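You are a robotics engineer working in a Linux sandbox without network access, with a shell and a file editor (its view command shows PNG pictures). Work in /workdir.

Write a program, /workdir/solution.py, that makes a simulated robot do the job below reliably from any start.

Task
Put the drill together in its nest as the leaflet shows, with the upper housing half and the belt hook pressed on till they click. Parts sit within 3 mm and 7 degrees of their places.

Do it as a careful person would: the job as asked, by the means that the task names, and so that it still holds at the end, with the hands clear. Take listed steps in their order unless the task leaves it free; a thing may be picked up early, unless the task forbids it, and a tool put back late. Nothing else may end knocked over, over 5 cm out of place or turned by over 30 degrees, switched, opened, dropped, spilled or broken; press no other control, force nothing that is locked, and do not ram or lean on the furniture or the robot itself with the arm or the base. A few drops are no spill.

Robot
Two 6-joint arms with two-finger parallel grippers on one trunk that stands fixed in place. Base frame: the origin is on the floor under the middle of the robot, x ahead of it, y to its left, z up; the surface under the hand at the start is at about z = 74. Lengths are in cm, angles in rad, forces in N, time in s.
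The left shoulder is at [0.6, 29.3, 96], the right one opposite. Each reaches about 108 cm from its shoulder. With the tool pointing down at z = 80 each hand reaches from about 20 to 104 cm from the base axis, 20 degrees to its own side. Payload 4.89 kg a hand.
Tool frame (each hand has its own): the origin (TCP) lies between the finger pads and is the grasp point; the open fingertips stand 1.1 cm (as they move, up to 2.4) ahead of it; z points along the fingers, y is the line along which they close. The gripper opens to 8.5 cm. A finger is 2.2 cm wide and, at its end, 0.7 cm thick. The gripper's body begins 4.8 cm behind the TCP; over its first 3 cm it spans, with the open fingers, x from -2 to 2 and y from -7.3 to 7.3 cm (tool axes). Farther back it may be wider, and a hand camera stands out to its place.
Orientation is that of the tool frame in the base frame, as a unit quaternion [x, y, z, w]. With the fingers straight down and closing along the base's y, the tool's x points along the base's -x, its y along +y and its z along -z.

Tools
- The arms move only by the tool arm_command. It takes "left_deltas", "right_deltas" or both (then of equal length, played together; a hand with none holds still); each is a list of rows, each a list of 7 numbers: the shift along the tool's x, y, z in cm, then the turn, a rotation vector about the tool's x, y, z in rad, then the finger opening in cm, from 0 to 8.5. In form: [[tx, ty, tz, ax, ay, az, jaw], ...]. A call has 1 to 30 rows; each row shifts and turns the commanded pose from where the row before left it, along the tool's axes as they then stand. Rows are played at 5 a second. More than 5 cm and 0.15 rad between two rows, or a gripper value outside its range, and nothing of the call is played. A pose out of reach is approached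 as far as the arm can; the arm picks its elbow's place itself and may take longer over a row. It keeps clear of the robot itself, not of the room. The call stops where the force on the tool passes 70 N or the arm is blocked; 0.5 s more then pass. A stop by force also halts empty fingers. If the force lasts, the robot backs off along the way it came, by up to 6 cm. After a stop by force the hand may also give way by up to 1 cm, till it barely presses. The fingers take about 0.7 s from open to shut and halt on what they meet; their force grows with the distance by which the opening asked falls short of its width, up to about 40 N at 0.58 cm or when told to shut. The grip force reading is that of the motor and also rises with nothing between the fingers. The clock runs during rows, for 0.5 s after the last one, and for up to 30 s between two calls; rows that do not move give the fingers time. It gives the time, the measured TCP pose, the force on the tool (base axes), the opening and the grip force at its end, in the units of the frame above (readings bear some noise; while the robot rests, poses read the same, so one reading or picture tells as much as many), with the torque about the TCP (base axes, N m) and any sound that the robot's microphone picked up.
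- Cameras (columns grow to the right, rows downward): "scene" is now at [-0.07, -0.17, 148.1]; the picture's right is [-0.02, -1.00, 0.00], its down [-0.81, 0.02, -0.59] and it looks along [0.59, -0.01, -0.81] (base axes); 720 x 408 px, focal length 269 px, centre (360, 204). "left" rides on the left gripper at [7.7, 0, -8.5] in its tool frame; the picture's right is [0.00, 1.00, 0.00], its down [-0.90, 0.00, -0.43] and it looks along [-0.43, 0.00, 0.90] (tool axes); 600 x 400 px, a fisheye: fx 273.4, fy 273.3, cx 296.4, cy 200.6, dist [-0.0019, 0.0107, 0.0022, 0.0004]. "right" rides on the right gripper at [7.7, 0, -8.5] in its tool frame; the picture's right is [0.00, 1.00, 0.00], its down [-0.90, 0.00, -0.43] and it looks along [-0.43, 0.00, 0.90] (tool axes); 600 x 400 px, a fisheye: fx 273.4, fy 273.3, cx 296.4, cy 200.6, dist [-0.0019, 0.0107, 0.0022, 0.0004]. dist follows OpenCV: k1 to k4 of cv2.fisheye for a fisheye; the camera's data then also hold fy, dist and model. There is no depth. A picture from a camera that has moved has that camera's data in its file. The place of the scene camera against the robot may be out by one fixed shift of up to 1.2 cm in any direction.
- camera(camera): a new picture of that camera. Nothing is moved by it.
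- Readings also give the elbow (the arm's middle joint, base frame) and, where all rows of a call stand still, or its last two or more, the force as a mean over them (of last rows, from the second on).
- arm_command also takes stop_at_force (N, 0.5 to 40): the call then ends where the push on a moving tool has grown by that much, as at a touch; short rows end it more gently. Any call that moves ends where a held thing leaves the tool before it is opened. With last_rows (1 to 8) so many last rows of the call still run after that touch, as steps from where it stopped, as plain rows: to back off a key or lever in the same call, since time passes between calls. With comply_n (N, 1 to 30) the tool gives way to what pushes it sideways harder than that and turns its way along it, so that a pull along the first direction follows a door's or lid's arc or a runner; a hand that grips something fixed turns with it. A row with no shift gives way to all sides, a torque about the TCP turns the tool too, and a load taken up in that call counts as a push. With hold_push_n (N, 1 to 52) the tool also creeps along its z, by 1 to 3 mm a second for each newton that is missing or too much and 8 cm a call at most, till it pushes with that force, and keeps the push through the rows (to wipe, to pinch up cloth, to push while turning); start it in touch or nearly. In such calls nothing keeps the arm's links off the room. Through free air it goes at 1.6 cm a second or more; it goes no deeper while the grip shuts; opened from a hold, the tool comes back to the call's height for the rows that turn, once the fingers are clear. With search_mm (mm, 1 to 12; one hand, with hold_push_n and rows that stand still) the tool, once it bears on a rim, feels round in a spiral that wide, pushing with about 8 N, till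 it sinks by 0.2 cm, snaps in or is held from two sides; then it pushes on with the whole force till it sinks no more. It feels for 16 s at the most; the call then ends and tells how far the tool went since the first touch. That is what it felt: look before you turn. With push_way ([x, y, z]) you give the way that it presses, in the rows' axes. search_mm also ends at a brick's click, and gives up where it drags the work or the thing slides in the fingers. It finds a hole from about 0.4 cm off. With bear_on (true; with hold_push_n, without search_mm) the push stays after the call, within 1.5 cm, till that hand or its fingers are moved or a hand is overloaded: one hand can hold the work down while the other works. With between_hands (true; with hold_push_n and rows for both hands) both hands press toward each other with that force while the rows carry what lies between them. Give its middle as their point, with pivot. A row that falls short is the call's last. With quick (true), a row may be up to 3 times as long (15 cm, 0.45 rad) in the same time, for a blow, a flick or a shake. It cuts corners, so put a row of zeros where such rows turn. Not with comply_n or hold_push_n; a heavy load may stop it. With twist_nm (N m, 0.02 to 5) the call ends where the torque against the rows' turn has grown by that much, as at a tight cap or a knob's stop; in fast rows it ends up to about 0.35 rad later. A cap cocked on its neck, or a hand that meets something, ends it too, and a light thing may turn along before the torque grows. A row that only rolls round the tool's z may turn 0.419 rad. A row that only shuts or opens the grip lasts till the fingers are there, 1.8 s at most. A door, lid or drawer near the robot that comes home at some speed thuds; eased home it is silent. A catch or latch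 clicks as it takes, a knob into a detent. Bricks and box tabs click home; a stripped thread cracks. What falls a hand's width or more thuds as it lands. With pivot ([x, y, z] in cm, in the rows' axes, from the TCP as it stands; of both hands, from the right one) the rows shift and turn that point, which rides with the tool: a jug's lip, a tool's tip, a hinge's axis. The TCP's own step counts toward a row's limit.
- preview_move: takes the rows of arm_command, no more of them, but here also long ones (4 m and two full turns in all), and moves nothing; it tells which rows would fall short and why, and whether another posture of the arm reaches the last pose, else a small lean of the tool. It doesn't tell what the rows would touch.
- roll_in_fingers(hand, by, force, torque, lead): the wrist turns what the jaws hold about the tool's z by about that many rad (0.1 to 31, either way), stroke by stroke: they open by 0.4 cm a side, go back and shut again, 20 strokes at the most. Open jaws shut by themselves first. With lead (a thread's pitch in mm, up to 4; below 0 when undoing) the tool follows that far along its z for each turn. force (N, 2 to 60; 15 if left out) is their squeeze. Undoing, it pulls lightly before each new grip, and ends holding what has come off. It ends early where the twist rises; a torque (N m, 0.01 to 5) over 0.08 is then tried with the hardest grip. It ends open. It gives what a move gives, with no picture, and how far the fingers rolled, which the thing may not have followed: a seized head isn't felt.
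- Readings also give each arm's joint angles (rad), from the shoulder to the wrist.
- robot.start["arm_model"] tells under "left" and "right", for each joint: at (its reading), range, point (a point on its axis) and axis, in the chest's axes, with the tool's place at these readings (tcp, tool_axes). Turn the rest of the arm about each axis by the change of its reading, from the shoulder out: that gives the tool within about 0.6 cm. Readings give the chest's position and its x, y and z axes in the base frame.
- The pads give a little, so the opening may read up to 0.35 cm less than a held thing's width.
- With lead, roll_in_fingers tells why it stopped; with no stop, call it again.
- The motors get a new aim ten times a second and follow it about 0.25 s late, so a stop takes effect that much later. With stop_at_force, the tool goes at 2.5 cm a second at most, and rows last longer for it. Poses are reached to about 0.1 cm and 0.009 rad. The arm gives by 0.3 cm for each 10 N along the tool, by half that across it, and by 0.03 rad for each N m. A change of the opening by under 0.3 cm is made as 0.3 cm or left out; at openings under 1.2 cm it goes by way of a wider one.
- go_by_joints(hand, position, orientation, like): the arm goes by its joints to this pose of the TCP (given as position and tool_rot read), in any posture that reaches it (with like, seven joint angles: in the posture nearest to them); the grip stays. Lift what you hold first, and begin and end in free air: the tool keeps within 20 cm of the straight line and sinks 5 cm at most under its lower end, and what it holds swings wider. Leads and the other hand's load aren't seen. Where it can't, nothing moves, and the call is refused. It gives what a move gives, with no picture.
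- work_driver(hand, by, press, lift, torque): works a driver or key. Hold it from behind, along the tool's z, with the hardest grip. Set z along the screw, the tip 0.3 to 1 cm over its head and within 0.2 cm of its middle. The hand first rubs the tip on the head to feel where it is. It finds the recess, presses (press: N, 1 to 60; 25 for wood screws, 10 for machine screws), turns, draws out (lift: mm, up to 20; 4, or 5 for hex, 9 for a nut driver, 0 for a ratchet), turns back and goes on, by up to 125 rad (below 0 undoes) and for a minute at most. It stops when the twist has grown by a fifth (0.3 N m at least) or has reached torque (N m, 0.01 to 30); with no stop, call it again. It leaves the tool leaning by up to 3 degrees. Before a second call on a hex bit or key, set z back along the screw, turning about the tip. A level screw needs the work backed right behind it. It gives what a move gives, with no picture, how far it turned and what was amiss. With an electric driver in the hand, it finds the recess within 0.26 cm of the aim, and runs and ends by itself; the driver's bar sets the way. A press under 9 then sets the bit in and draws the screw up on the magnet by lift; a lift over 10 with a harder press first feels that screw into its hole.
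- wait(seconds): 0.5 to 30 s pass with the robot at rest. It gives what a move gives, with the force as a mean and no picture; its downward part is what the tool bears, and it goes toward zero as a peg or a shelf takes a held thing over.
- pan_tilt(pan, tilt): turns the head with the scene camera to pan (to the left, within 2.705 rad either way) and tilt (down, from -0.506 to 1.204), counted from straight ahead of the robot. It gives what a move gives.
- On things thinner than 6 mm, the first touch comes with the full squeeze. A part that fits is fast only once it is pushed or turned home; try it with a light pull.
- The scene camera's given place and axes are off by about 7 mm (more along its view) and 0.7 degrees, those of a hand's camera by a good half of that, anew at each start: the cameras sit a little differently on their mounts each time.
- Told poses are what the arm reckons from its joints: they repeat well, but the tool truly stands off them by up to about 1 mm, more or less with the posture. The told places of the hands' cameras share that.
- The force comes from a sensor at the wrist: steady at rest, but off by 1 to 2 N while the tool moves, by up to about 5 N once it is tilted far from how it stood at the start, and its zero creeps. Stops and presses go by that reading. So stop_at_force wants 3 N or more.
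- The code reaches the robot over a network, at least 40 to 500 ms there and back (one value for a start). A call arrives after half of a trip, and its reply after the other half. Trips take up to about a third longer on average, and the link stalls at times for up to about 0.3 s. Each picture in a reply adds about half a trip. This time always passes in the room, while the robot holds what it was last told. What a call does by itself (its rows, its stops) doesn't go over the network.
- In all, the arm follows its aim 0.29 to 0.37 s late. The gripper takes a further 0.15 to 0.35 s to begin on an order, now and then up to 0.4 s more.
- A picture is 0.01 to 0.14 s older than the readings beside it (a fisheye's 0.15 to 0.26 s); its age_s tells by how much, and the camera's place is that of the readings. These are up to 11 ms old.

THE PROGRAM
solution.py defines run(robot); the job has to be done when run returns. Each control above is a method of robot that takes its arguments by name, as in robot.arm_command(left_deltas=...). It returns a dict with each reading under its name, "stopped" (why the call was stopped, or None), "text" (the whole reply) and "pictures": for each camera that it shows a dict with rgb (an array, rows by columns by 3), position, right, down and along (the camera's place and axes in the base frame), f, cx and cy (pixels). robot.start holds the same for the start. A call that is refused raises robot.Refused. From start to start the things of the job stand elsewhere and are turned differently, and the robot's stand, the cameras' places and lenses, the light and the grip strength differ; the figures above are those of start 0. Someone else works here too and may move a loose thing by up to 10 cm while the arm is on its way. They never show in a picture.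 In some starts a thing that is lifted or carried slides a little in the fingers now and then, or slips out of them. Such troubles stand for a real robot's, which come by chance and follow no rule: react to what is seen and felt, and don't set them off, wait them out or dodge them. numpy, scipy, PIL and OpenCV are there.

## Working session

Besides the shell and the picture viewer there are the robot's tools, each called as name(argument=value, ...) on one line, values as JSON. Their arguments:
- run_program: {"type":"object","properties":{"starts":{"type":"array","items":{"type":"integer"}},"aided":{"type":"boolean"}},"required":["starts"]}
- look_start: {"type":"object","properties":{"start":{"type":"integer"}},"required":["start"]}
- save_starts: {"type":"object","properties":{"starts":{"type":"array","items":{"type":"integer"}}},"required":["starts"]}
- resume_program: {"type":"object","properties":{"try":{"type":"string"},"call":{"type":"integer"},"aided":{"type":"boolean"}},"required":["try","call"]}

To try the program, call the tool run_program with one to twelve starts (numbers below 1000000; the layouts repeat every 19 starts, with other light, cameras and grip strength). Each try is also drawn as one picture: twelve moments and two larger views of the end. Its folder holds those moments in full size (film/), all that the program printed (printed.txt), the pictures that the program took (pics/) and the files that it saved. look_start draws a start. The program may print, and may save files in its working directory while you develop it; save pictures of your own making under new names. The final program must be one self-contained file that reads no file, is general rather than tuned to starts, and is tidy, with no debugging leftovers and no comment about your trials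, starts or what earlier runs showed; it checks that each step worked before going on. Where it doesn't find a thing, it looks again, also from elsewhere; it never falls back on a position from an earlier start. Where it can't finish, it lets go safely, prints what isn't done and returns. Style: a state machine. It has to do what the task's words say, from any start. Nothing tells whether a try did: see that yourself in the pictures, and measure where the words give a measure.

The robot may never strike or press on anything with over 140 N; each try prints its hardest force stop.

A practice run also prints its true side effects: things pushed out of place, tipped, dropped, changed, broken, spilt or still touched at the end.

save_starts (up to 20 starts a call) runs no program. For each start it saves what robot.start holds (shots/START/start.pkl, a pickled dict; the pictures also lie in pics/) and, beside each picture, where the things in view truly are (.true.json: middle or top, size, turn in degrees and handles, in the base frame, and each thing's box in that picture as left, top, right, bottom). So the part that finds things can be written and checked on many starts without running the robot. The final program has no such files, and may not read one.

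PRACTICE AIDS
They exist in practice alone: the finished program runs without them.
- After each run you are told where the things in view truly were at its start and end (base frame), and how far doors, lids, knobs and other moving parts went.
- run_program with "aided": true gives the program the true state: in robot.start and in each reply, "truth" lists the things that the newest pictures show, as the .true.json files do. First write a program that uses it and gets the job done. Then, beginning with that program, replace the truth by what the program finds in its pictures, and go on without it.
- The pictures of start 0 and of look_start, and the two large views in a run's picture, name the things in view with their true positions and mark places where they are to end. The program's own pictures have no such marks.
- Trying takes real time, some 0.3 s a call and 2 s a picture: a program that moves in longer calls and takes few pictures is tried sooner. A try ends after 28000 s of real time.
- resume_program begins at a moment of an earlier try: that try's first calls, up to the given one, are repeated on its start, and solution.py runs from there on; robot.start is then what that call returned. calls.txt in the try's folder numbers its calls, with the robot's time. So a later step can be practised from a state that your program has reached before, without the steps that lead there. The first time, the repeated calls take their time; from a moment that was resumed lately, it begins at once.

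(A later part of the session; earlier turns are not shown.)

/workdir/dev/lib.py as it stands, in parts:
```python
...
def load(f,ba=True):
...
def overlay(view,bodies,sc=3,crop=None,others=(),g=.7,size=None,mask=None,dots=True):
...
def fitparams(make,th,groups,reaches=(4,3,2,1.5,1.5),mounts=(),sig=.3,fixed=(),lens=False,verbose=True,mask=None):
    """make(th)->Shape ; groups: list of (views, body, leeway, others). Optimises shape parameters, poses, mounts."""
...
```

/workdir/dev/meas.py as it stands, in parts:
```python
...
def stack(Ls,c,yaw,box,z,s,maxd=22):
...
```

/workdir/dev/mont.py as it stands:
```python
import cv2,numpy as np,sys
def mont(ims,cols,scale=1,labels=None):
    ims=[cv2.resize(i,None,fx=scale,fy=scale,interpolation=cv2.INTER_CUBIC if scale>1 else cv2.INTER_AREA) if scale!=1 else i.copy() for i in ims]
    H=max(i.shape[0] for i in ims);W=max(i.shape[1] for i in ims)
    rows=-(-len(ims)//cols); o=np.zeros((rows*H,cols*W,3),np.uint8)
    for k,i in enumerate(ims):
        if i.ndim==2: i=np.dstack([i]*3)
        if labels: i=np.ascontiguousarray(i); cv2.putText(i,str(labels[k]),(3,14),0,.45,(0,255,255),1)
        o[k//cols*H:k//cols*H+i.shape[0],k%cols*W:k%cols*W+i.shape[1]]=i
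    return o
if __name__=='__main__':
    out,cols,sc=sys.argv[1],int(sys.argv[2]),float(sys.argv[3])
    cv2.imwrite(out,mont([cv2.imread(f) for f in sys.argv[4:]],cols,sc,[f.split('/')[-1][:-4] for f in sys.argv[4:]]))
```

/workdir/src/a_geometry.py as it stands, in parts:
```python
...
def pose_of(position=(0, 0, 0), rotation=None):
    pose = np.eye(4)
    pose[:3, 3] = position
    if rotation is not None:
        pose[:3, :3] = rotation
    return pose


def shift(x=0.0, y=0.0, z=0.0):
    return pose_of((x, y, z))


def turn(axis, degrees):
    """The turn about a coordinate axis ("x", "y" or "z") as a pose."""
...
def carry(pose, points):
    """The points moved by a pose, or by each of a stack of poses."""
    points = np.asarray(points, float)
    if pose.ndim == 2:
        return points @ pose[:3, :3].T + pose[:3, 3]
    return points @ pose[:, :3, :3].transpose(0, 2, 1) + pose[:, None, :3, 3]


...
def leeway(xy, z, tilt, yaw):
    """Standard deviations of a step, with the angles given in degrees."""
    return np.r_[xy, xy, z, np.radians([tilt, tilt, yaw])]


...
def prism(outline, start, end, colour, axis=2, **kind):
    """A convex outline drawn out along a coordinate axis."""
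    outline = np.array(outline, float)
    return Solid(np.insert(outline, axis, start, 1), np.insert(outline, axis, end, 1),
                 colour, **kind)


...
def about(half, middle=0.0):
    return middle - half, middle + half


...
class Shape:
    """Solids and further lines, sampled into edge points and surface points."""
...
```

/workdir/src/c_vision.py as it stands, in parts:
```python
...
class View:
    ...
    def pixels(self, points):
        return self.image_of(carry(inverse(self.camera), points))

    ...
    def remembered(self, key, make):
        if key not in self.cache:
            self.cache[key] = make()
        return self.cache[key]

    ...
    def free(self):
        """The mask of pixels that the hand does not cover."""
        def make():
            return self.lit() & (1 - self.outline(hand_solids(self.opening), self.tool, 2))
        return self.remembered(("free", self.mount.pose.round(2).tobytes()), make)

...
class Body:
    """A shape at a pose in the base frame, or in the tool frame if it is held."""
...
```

View /workdir/v/a.png

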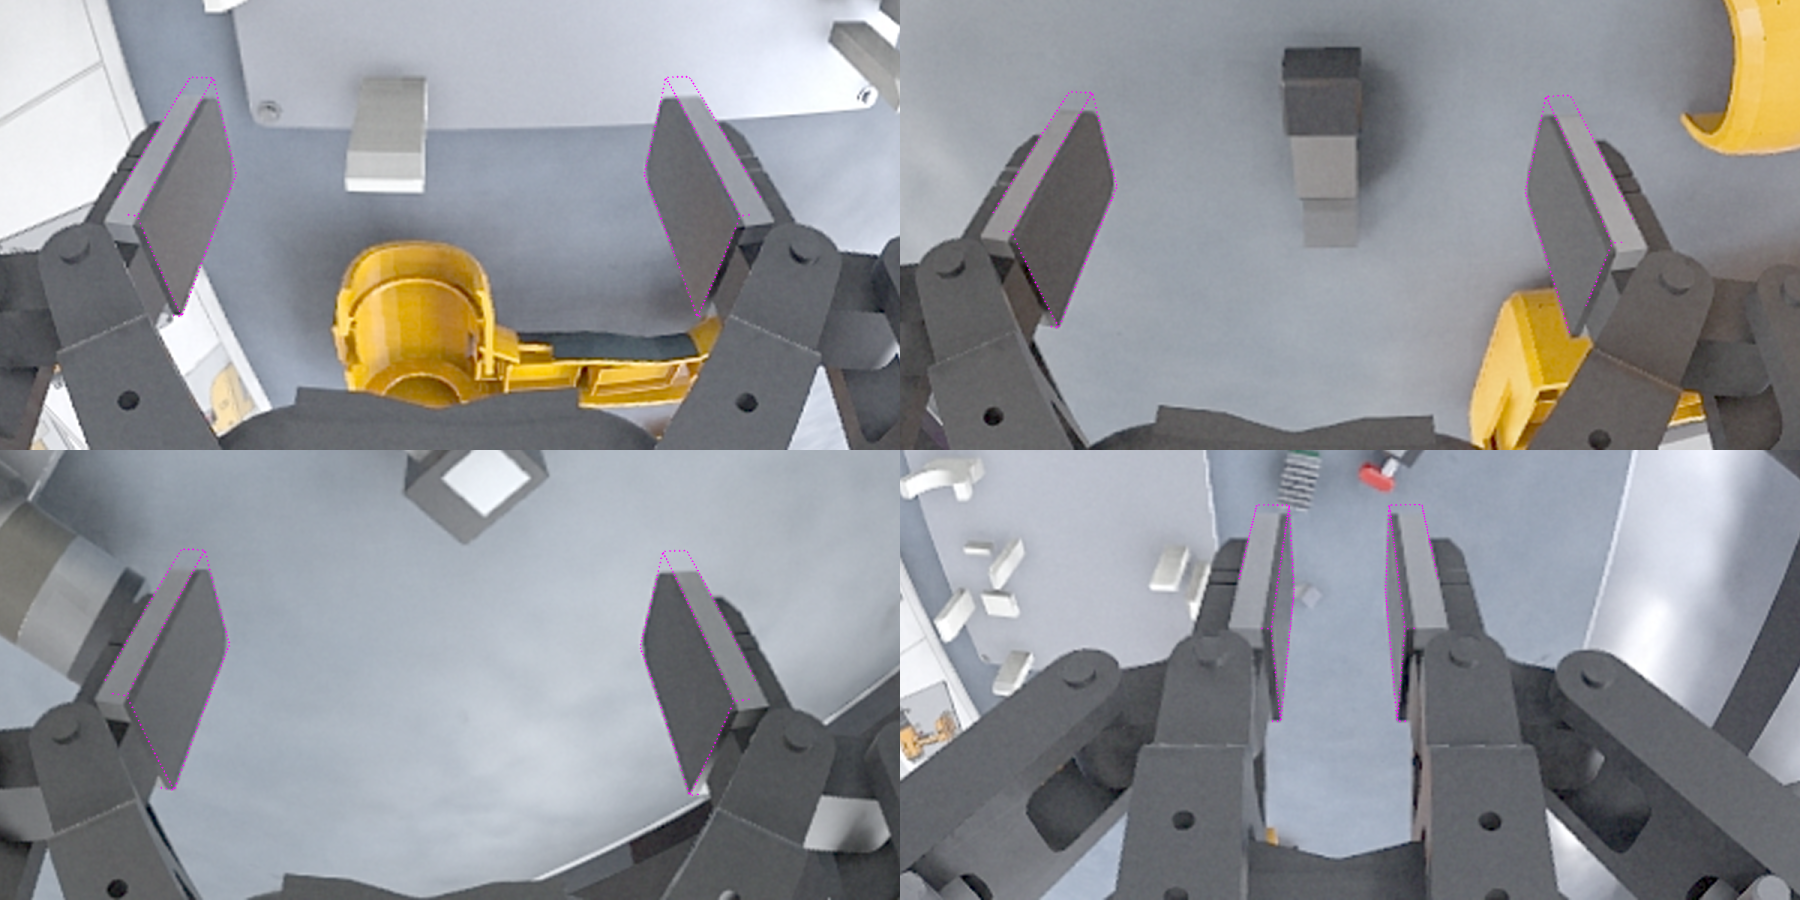

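```bash
cd /workdir; cat > dev/m_small.py <<'E'
from lib import *
V8=load('007_start8'); V0=load('006_start0'); V2=load('005_start2'); V6=load('007_start6'); V12=load('007_start12')
def rounded(xs,ys,c):
    (a,b),(p,q)=xs,ys; return [(a+c,p),(b-c,p),(b,p+c),(b,q-c),(b-c,q),(a+c,q),(a,q-c),(a,p+c)]
def grp(V,name,R=None,off=(0,0,0),tag=None,lee=None):
    vs=[v for v in V if v.tag==(tag or name)]; t=vs[0].truth[name]
    P=pose_of(np.add(t['centre'],off))@(turn('z',t['yaw']) if R is None else R)
    return (vs,Body(None,P),lee if lee is not None else leeway(.1,.001,.01,1.),[])
ims=[]
def show(G,r,idx):
    for g,i in idx: ims.append(overlay(G[g][0][i],[G[g][1]],crop=(G[g][1].position,r),size=360))
def trig(t):
    return Shape([box((-2.25,t['bx']),about(t['by']),(-t['bz'],t['bz']),'black'),box((t['p0'],t['p1']),(t['p2'],t['p3']),(t['bz'],t['bz']+.03),'metal'),
      box((t['bx'],t['r0']),(t['s0'],t['s1']),about(t['sz']),'metal'),prism(rounded((t['r0'],t['r1']),(t['r2'],t['r3']),t['rc']),-t['rz'],t['rz'],'red',smooth=True)],spacing=.1)
G=[grp(V2,'speed trigger')]
fitparams(trig,dict(bx=-.2,by=1.35,bz=.92,p0=-1.9,p1=-.5,p2=-1.05,p3=.35,s0=.15,s1=.75,sz=.3,r0=1.25,r1=2.25,r2=-.9,r3=1.3,rc=.3,rz=.7),G,reaches=(5,4,3,2,2,1.5)); show(G,3,[(0,i) for i in (0,1,3,5,7)])
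def ctrl(t):
    return Shape([box(about(t['x']),about(t['y']),(-.9,t['g']),'green'),box(about(t['hx']),about(t['hy']),(t['g'],t['h']),'metal')]+[box(about(t['hx']),about(t['f'],k*t['pitch']+t['o']),(t['h'],t['top']),'metal') for k in range(-3,4)],spacing=.1)
G=[grp(V8,'motor controller',tag='nest')]; G[0]=([v for v in G[0][0] if np.linalg.norm(v.eye-G[0][1].position)<22],)+G[0][1:]
G+=[grp(V2,'motor controller',turn('z',-109)@turn('x',12),lee=leeway(.1,.1,4,2))]
fitparams(ctrl,dict(x=1,y=1.7,g=-.3,hx=.95,hy=1.6,h=0,f=.08,pitch=.5,o=0,top=.9),G,reaches=(3,3,2,2,2,1.5)); show(G,2.5,[(1,0),(1,1),(1,5),(1,7),(0,0)])
def term(t):
    return Shape([box(about(t['x']),about(t['y']),about(t['z']),'blue')]+[box(about(t['w'],k*t['p']+t['o']),(-t['y']-.01,-t['y']),(t['z0'],t['z1']),'gold') for k in (-1.5,-.5,.5,1.5)],spacing=.1)
G=[grp(V2,'terminal block',turn('z',-71)@turn('x',-90))]
fitparams(term,dict(x=1.8,y=.62,z=1.4,w=.1,p=.8,o=0,z0=-1,z1=1),G,reaches=(4,3,2,2,2,1.5)); show(G,2.7,[(0,0),(0,3)])
def lamp(t):
    return Shape([box(about(t['x']),about(t['y']),about(t['z']),'white'),box((t['x'],t['x']+.01),(t['y0'],t['y1']),(t['z0'],t['z1']),'yellow')],spacing=.1)
G=[grp(V2,'lamp module',turn('z',-4)@turn('y',-90)@turn('x',90),lee=leeway(.1,.001,.01,3))]
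G[0][1].pose=pose_of(G[0][1].position)@turn('z',-94)@turn('y',-90)
fitparams(lamp,dict(x=.55,y=.7,z=.95,y0=-.3,y1=.3,z0=-.3,z1=.3),G,reaches=(4,3,2,2,2,1.5)); show(G,1.6,[(0,0),(0,3),(0,7)])
def sel(t):
    return Shape([box(about(t['x']),(-.45,t['y']),about(t['z']),'ember'),box((t['a'],t['b']),(t['y'],t['y1']),(t['z0'],t['z1']),'ember')],spacing=.1)
G=[grp(V2,'gear selector'),grp(V8,'gear selector',tag='tray')]
fitparams(sel,dict(x=1.2,y=0,z=.9,a=-.6,b=.6,y1=.45,z0=-.3,z1=.3),G,reaches=(4,3,2,2,2,1.5)); show(G,1.8,[(0,0),(0,1),(0,3),(0,6),(0,7)])
def bar(t):
    return Shape([box(about(t['x']),about(t['y']),about(t['z']),'green'),box((t['a'],t['b']),(t['c'],t['d']),(t['z0'],t['z1']),'green'),box(about(t['hx']),about(t['hy']),(-2.8,t['hz']),'cream')],spacing=.1)
G=[grp(V8,'reversing bar',tag='bar')]; G[0]=(G[0][0]+[v for v in V8 if v.tag=='tray'],)+G[0][1:]
fitparams(bar,dict(x=.55,y=.35,z=2.8,a=-.75,b=.75,c=-.45,d=.45,z0=-.6,z1=.6,hx=.8,hy=.6,hz=-1.3),G,reaches=(4,3,2,2,2,1.5)); show(G,3,[(0,i) for i in range(5)])
def hook(t):
    P=[(t['c1'],t['z0']),(t['a'],t['z0']),(t['b'],t['zb']),(t['c'],t['zb']),(t['d'],t['zd'])]
    S=[box(about(t['x']),(t['c0'],t['c1']),(-.7,t['top']),'black')]
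    S+=[prism([a,b,(b[0],b[1]-.08),(a[0],a[1]-.08)],-t['w'],t['w'],'metal',axis=0) for a,b in zip(P,P[1:])]
    return Shape(S,spacing=.1)
G=[grp(V0,'belt hook')]
fitparams(hook,dict(x=.85,c0=-2.2,c1=-.7,top=.7,z0=.6,a=1.3,b=2.4,zb=-.1,c=2.7,d=3.7,zd=.4,w=.75),G,reaches=(6,5,4,3,2,2,2,1.5)); show(G,4,[(0,i) for i in (0,2,3,8,10)])
cv2.imwrite('v/a.png',mont(ims,5))
E
python3 dev/m_small.py
```

```text
res 0.34 n 2815 lens 
bx=-0.22, by=1.32, bz=0.96, p0=-1.96, p1=-0.53, p2=-1.01, p3=0.40, s0=0.19, s1=0.84, sz=0.05?, r0=1.21, r1=2.14, r2=-0.90, r3=1.29, rc=0.24, rz=0.42
 pose [41.151 -9.634 74.9  ] [ 0.     0.    -0.216]
res 0.28 n 6638 lens 
x=0.94, y=1.71, g=0.09, hx=1.01, hy=1.64, h=0.15, f=0.00, pitch=0.52, o=0.04, top=0.96
 pose [57.431 -1.656 74.9  ] [  0.     -0.    -13.363]
 pose [ 47.285 -30.415  75.104] [  12.224    0.227 -109.064]
res 0.31 n 2859 lens 
x=1.77, y=0.63, z=1.37, w=0.00, p=0.80, o=0.12, z0=-1.00?, z1=1.00?
 pose [ 61.26  -16.568  74.6  ] [-90.     -0.    -70.458]
res 0.3 n 1057 lens 
x=0.51, y=0.67, z=0.94, y0=-0.27, y1=0.33, z0=-0.29, z1=0.31
 pose [ 64.845 -34.583  74.5  ] [  65.767  -90.    -160.085]
res 0.33 n 2869 lens 
x=1.17, y=-0.01, z=0.80, a=-0.57, b=0.57, y1=0.45, z0=-0.29?, z1=0.30
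 pose [ 81.126 -23.328  74.9  ] [-0.    -0.    10.091]
 pose [ 68.337 -16.573  75.5  ] [   0.       0.    -175.226]
res 0.44 n 4437 lens 
x=0.50, y=0.31, z=2.70, a=-0.73, b=0.72, c=-0.50, d=0.40, z0=-0.57?, z1=0.51, hx=0.93, hy=0.63, hz=-1.50
 pose [ 66.435 -33.52   77.4  ] [  0.001   0.    -90.156]
res 0.34 n 3829 lens 
x=0.84, c0=-2.72?, c1=-0.83?, top=0.60, z0=0.55, a=1.59?, b=2.32?, zb=0.05, c=3.01?, d=3.62?, zd=0.21?, w=0.70
 pose [43.996 22.626 74.7  ] [  -0.      -0.    -178.508]
```

View /workdir/v/a.png

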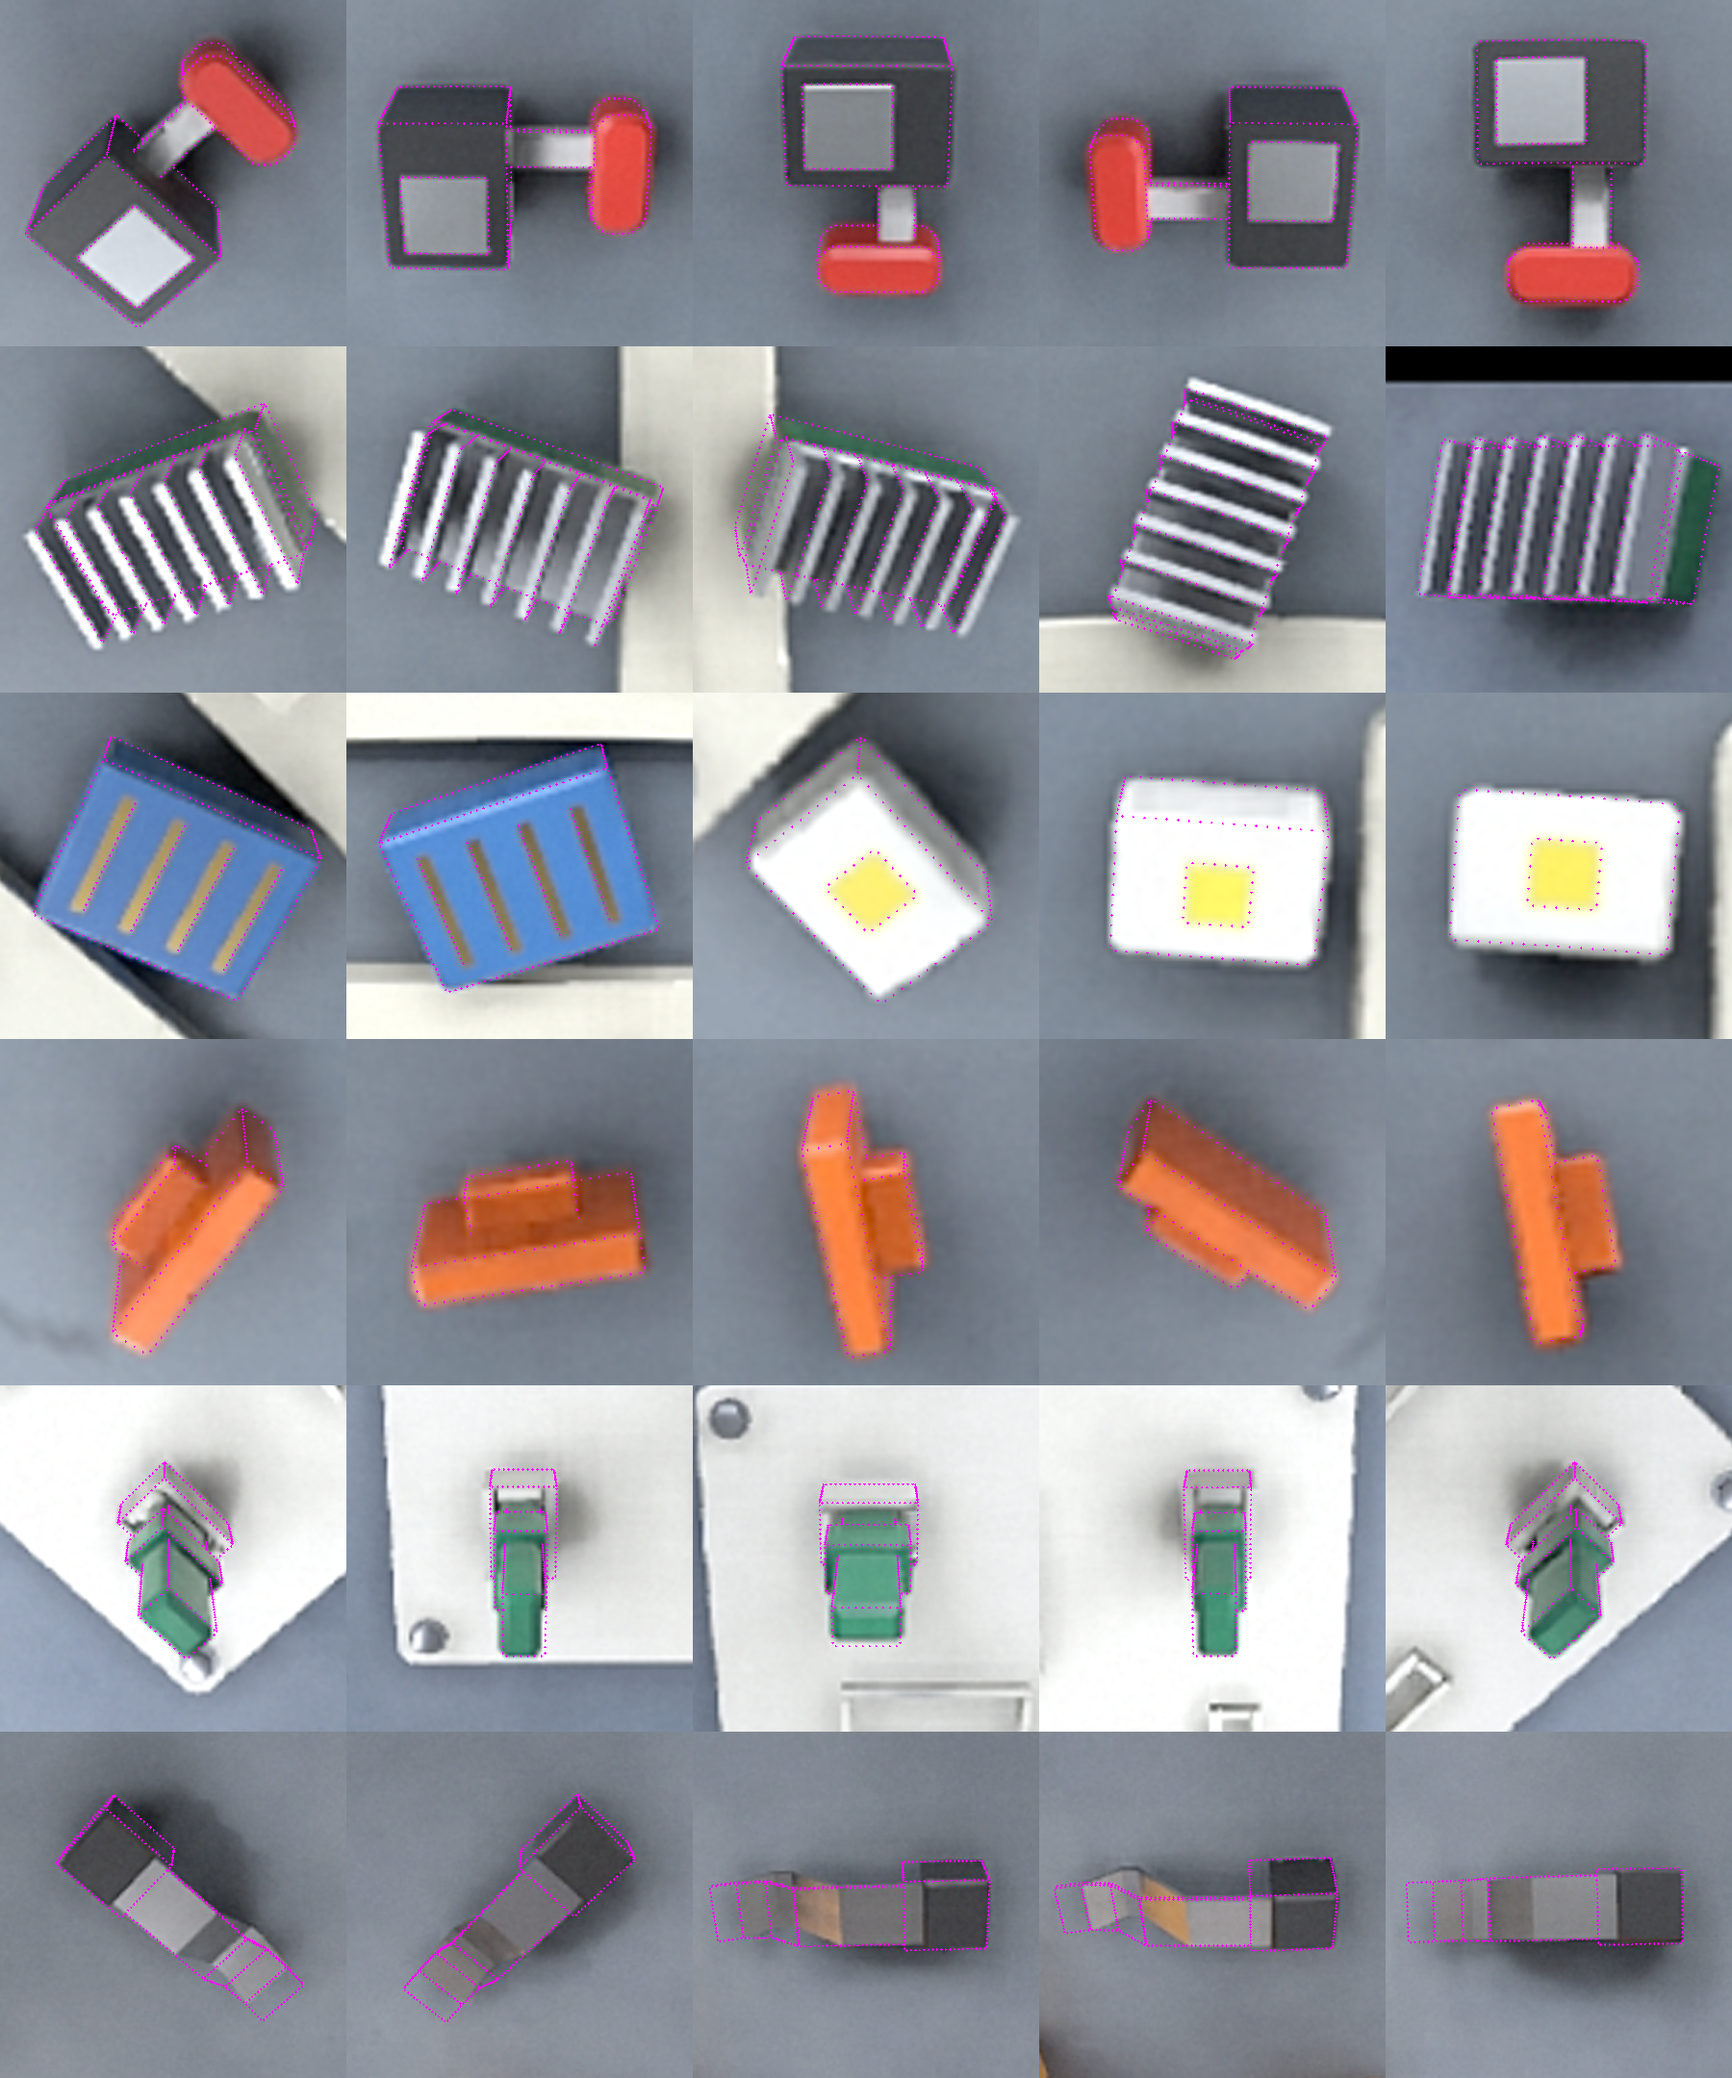

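```bash
cd /workdir; cat > dev/sweep.py <<'E'
from lib import *
def ortho(v,P,box,s,img=None,z=0,interp=cv2.INTER_CUBIC):
    x0,x1,y0,y1=box; x,y=np.meshgrid(x0+(np.arange(int((x1-x0)*s))+.5)/s,y1-(np.arange(int((y1-y0)*s))+.5)/s)
    X=carry(P,np.stack([x,y,x*0+z],-1).reshape(-1,3)); px=v.pixels(X).reshape(*x.shape,2).astype(np.float32)
    return cv2.remap(v.rgb if img is None else img,px,None,interp),cv2.remap(v.free(),px,None,cv2.INTER_NEAREST)/((X-v.eye)**2).sum(1).reshape(x.shape)**1.5
def sweep(V,P,box,zs,s,win=2.):
    sc=[];ims=[]
    for z in zs:
        A,W=map(lambda a:np.array(a,np.float32),zip(*[ortho(v,P,box,s,v.remembered('sq',lambda:cv2.GaussianBlur(np.sqrt(v.rgb.astype(np.float32)),(0,0),.5)),z) for v in V])); g=A.sum(-1)
        gx=np.gradient(g,axis=2);gy=np.gradient(g,axis=1); n=np.sqrt(gx**2+gy**2+(6/s)**2); gx/=n;gy/=n
        w=W.sum(0)+1e-12; sc.append(cv2.GaussianBlur(np.hypot((gx*W).sum(0)/w,(gy*W).sum(0)/w)**2,(0,0),win)); ims.append((((A*W[...,None]).sum(0)/w[...,None])**2).clip(0,255).astype(np.uint8)[...,::-1])
    return np.array(sc),np.array(ims)
def annotate(im,box,s,step=1):
    im=np.ascontiguousarray(im); x0,x1,y0,y1=box
    for x in np.arange(np.ceil(x0),x1,step):
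        u=int(round((x-x0)*s-.5)); cv2.putText(im,'%g'%x,(u-6,12),0,.4,(255,255,255),1)
        for y in np.arange(np.ceil(y0),y1,step):
            v=int(round((y1-y)*s-.5)); cv2.drawMarker(im,(u,v),(255,0,0),cv2.MARKER_CROSS,5,1)
    for y in np.arange(np.ceil(y0),y1,step): cv2.putText(im,'%g'%y,(1,int((y1-y)*s)+4),0,.4,(255,255,255),1)
    return im
def depthview(sc,zs,thr=.25):
    z=np.array(zs)[sc.argmax(0)]; col=cv2.applyColorMap(((z-zs[0])/(zs[-1]-zs[0])*255).astype(np.uint8),cv2.COLORMAP_TURBO)
    col[sc.max(0)<thr]=0
    bar=cv2.applyColorMap(np.tile(np.linspace(0,255,col.shape[1]).astype(np.uint8),(22,1)),cv2.COLORMAP_TURBO)
    for t in np.linspace(0,1,11)[:-1]: cv2.putText(bar,'%.1f'%(zs[0]+t*(zs[-1]-zs[0])),(int(t*col.shape[1]),15),0,.4,(255,255,255),1)
    col[-22:]=bar
    return col,z
E
python3 -c "
import sys; sys.path.insert(0,'dev')
from sweep import *
V=load('006_start0'); P=shift(59.56,12.94,78)@turn('z',-90); box=(-7,7,-11,11); s=50
_,a=sweep(V[21:53],P,box,[0],s)
P=shift(57.76,33.44,74)@turn('z',-169); zs=np.arange(0,5.01,.1)
sc,b=sweep(V[11:21]+V[2:5],P,box,zs,25,1.5); col,z=depthview(sc,zs,.35); allin=np.take_along_axis(b,sc.argmax(0)[None,...,None],0)[0]
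up=lambda i:cv2.resize(i,None,fx=2,fy=2)
cv2.imwrite('v/a.png',np.hstack([annotate(i,box,s) for i in (a[0],up(col),up(allin))]))
"
```

```text
(no output)
```

View /workdir/v/a.png

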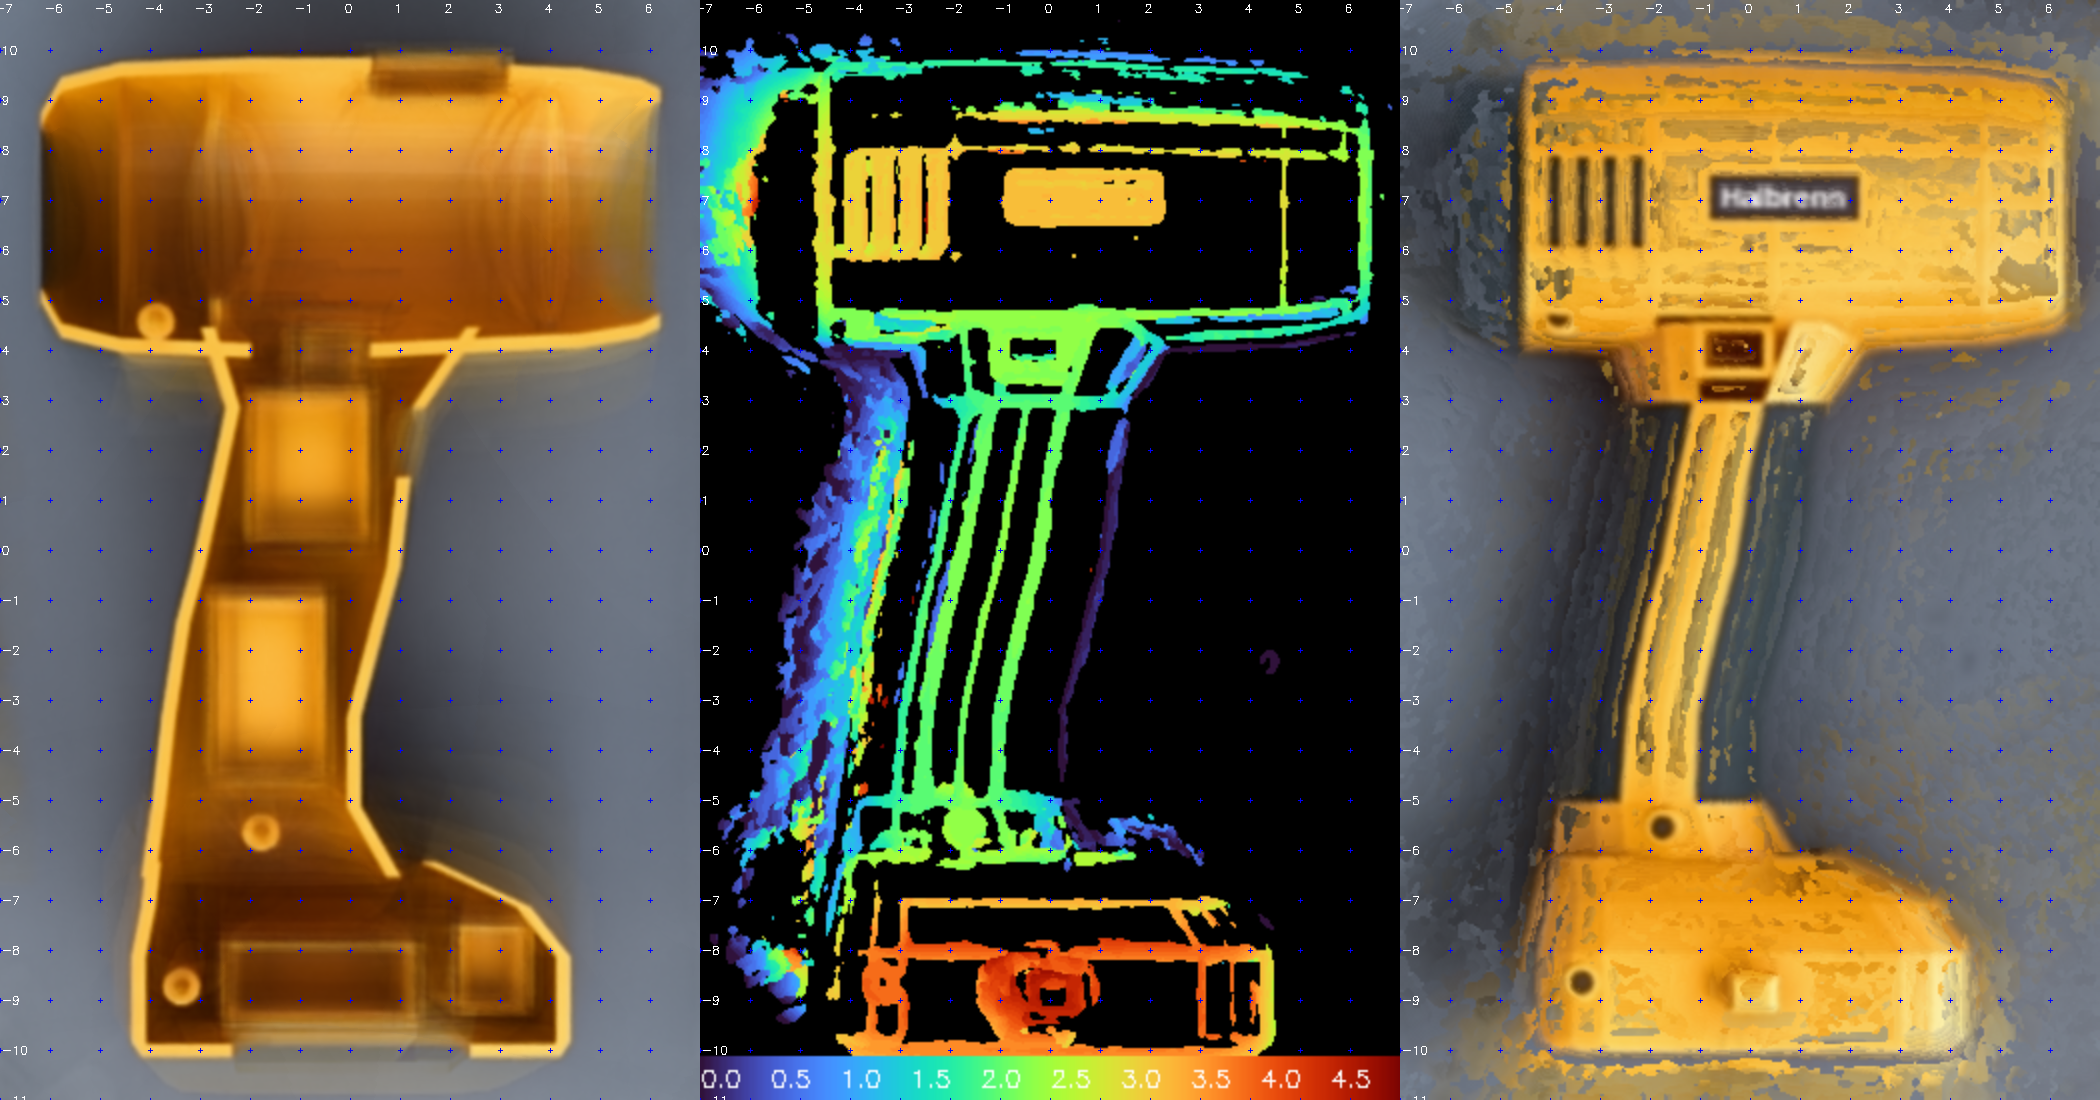

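```bash
cd /workdir; ls; ls src dev runs; wc -l src/* dev/*.py
```

```text
dev
pics
runs
shots
solution.py
src
start0
v
dev:
ba.py
e1.py
e2.py
e3.py
e4.py
e5.py
geo.py
lib.py
m_fing.py
m_nest.py
m_small.py
meas.py
mont.py
survey.py
sweep.py
x_base.py

runs:
002_start1
003_start0
004_start0
005_start2
006_start0
007_start12
007_start6
007_start8

src:
a_geometry.py
b_models.py
c_vision.py
  243 src/a_geometry.py
   21 src/b_models.py
  223 src/c_vision.py
   55 dev/ba.py
   12 dev/e1.py
   16 dev/e2.py
   31 dev/e3.py
   28 dev/e4.py
   40 dev/e5.py
   27 dev/geo.py
   71 dev/lib.py
   21 dev/m_fing.py
   21 dev/m_nest.py
   46 dev/m_small.py
   56 dev/meas.py
   13 dev/mont.py
   10 dev/survey.py
   27 dev/sweep.py
   51 dev/x_base.py
 1012 total
```

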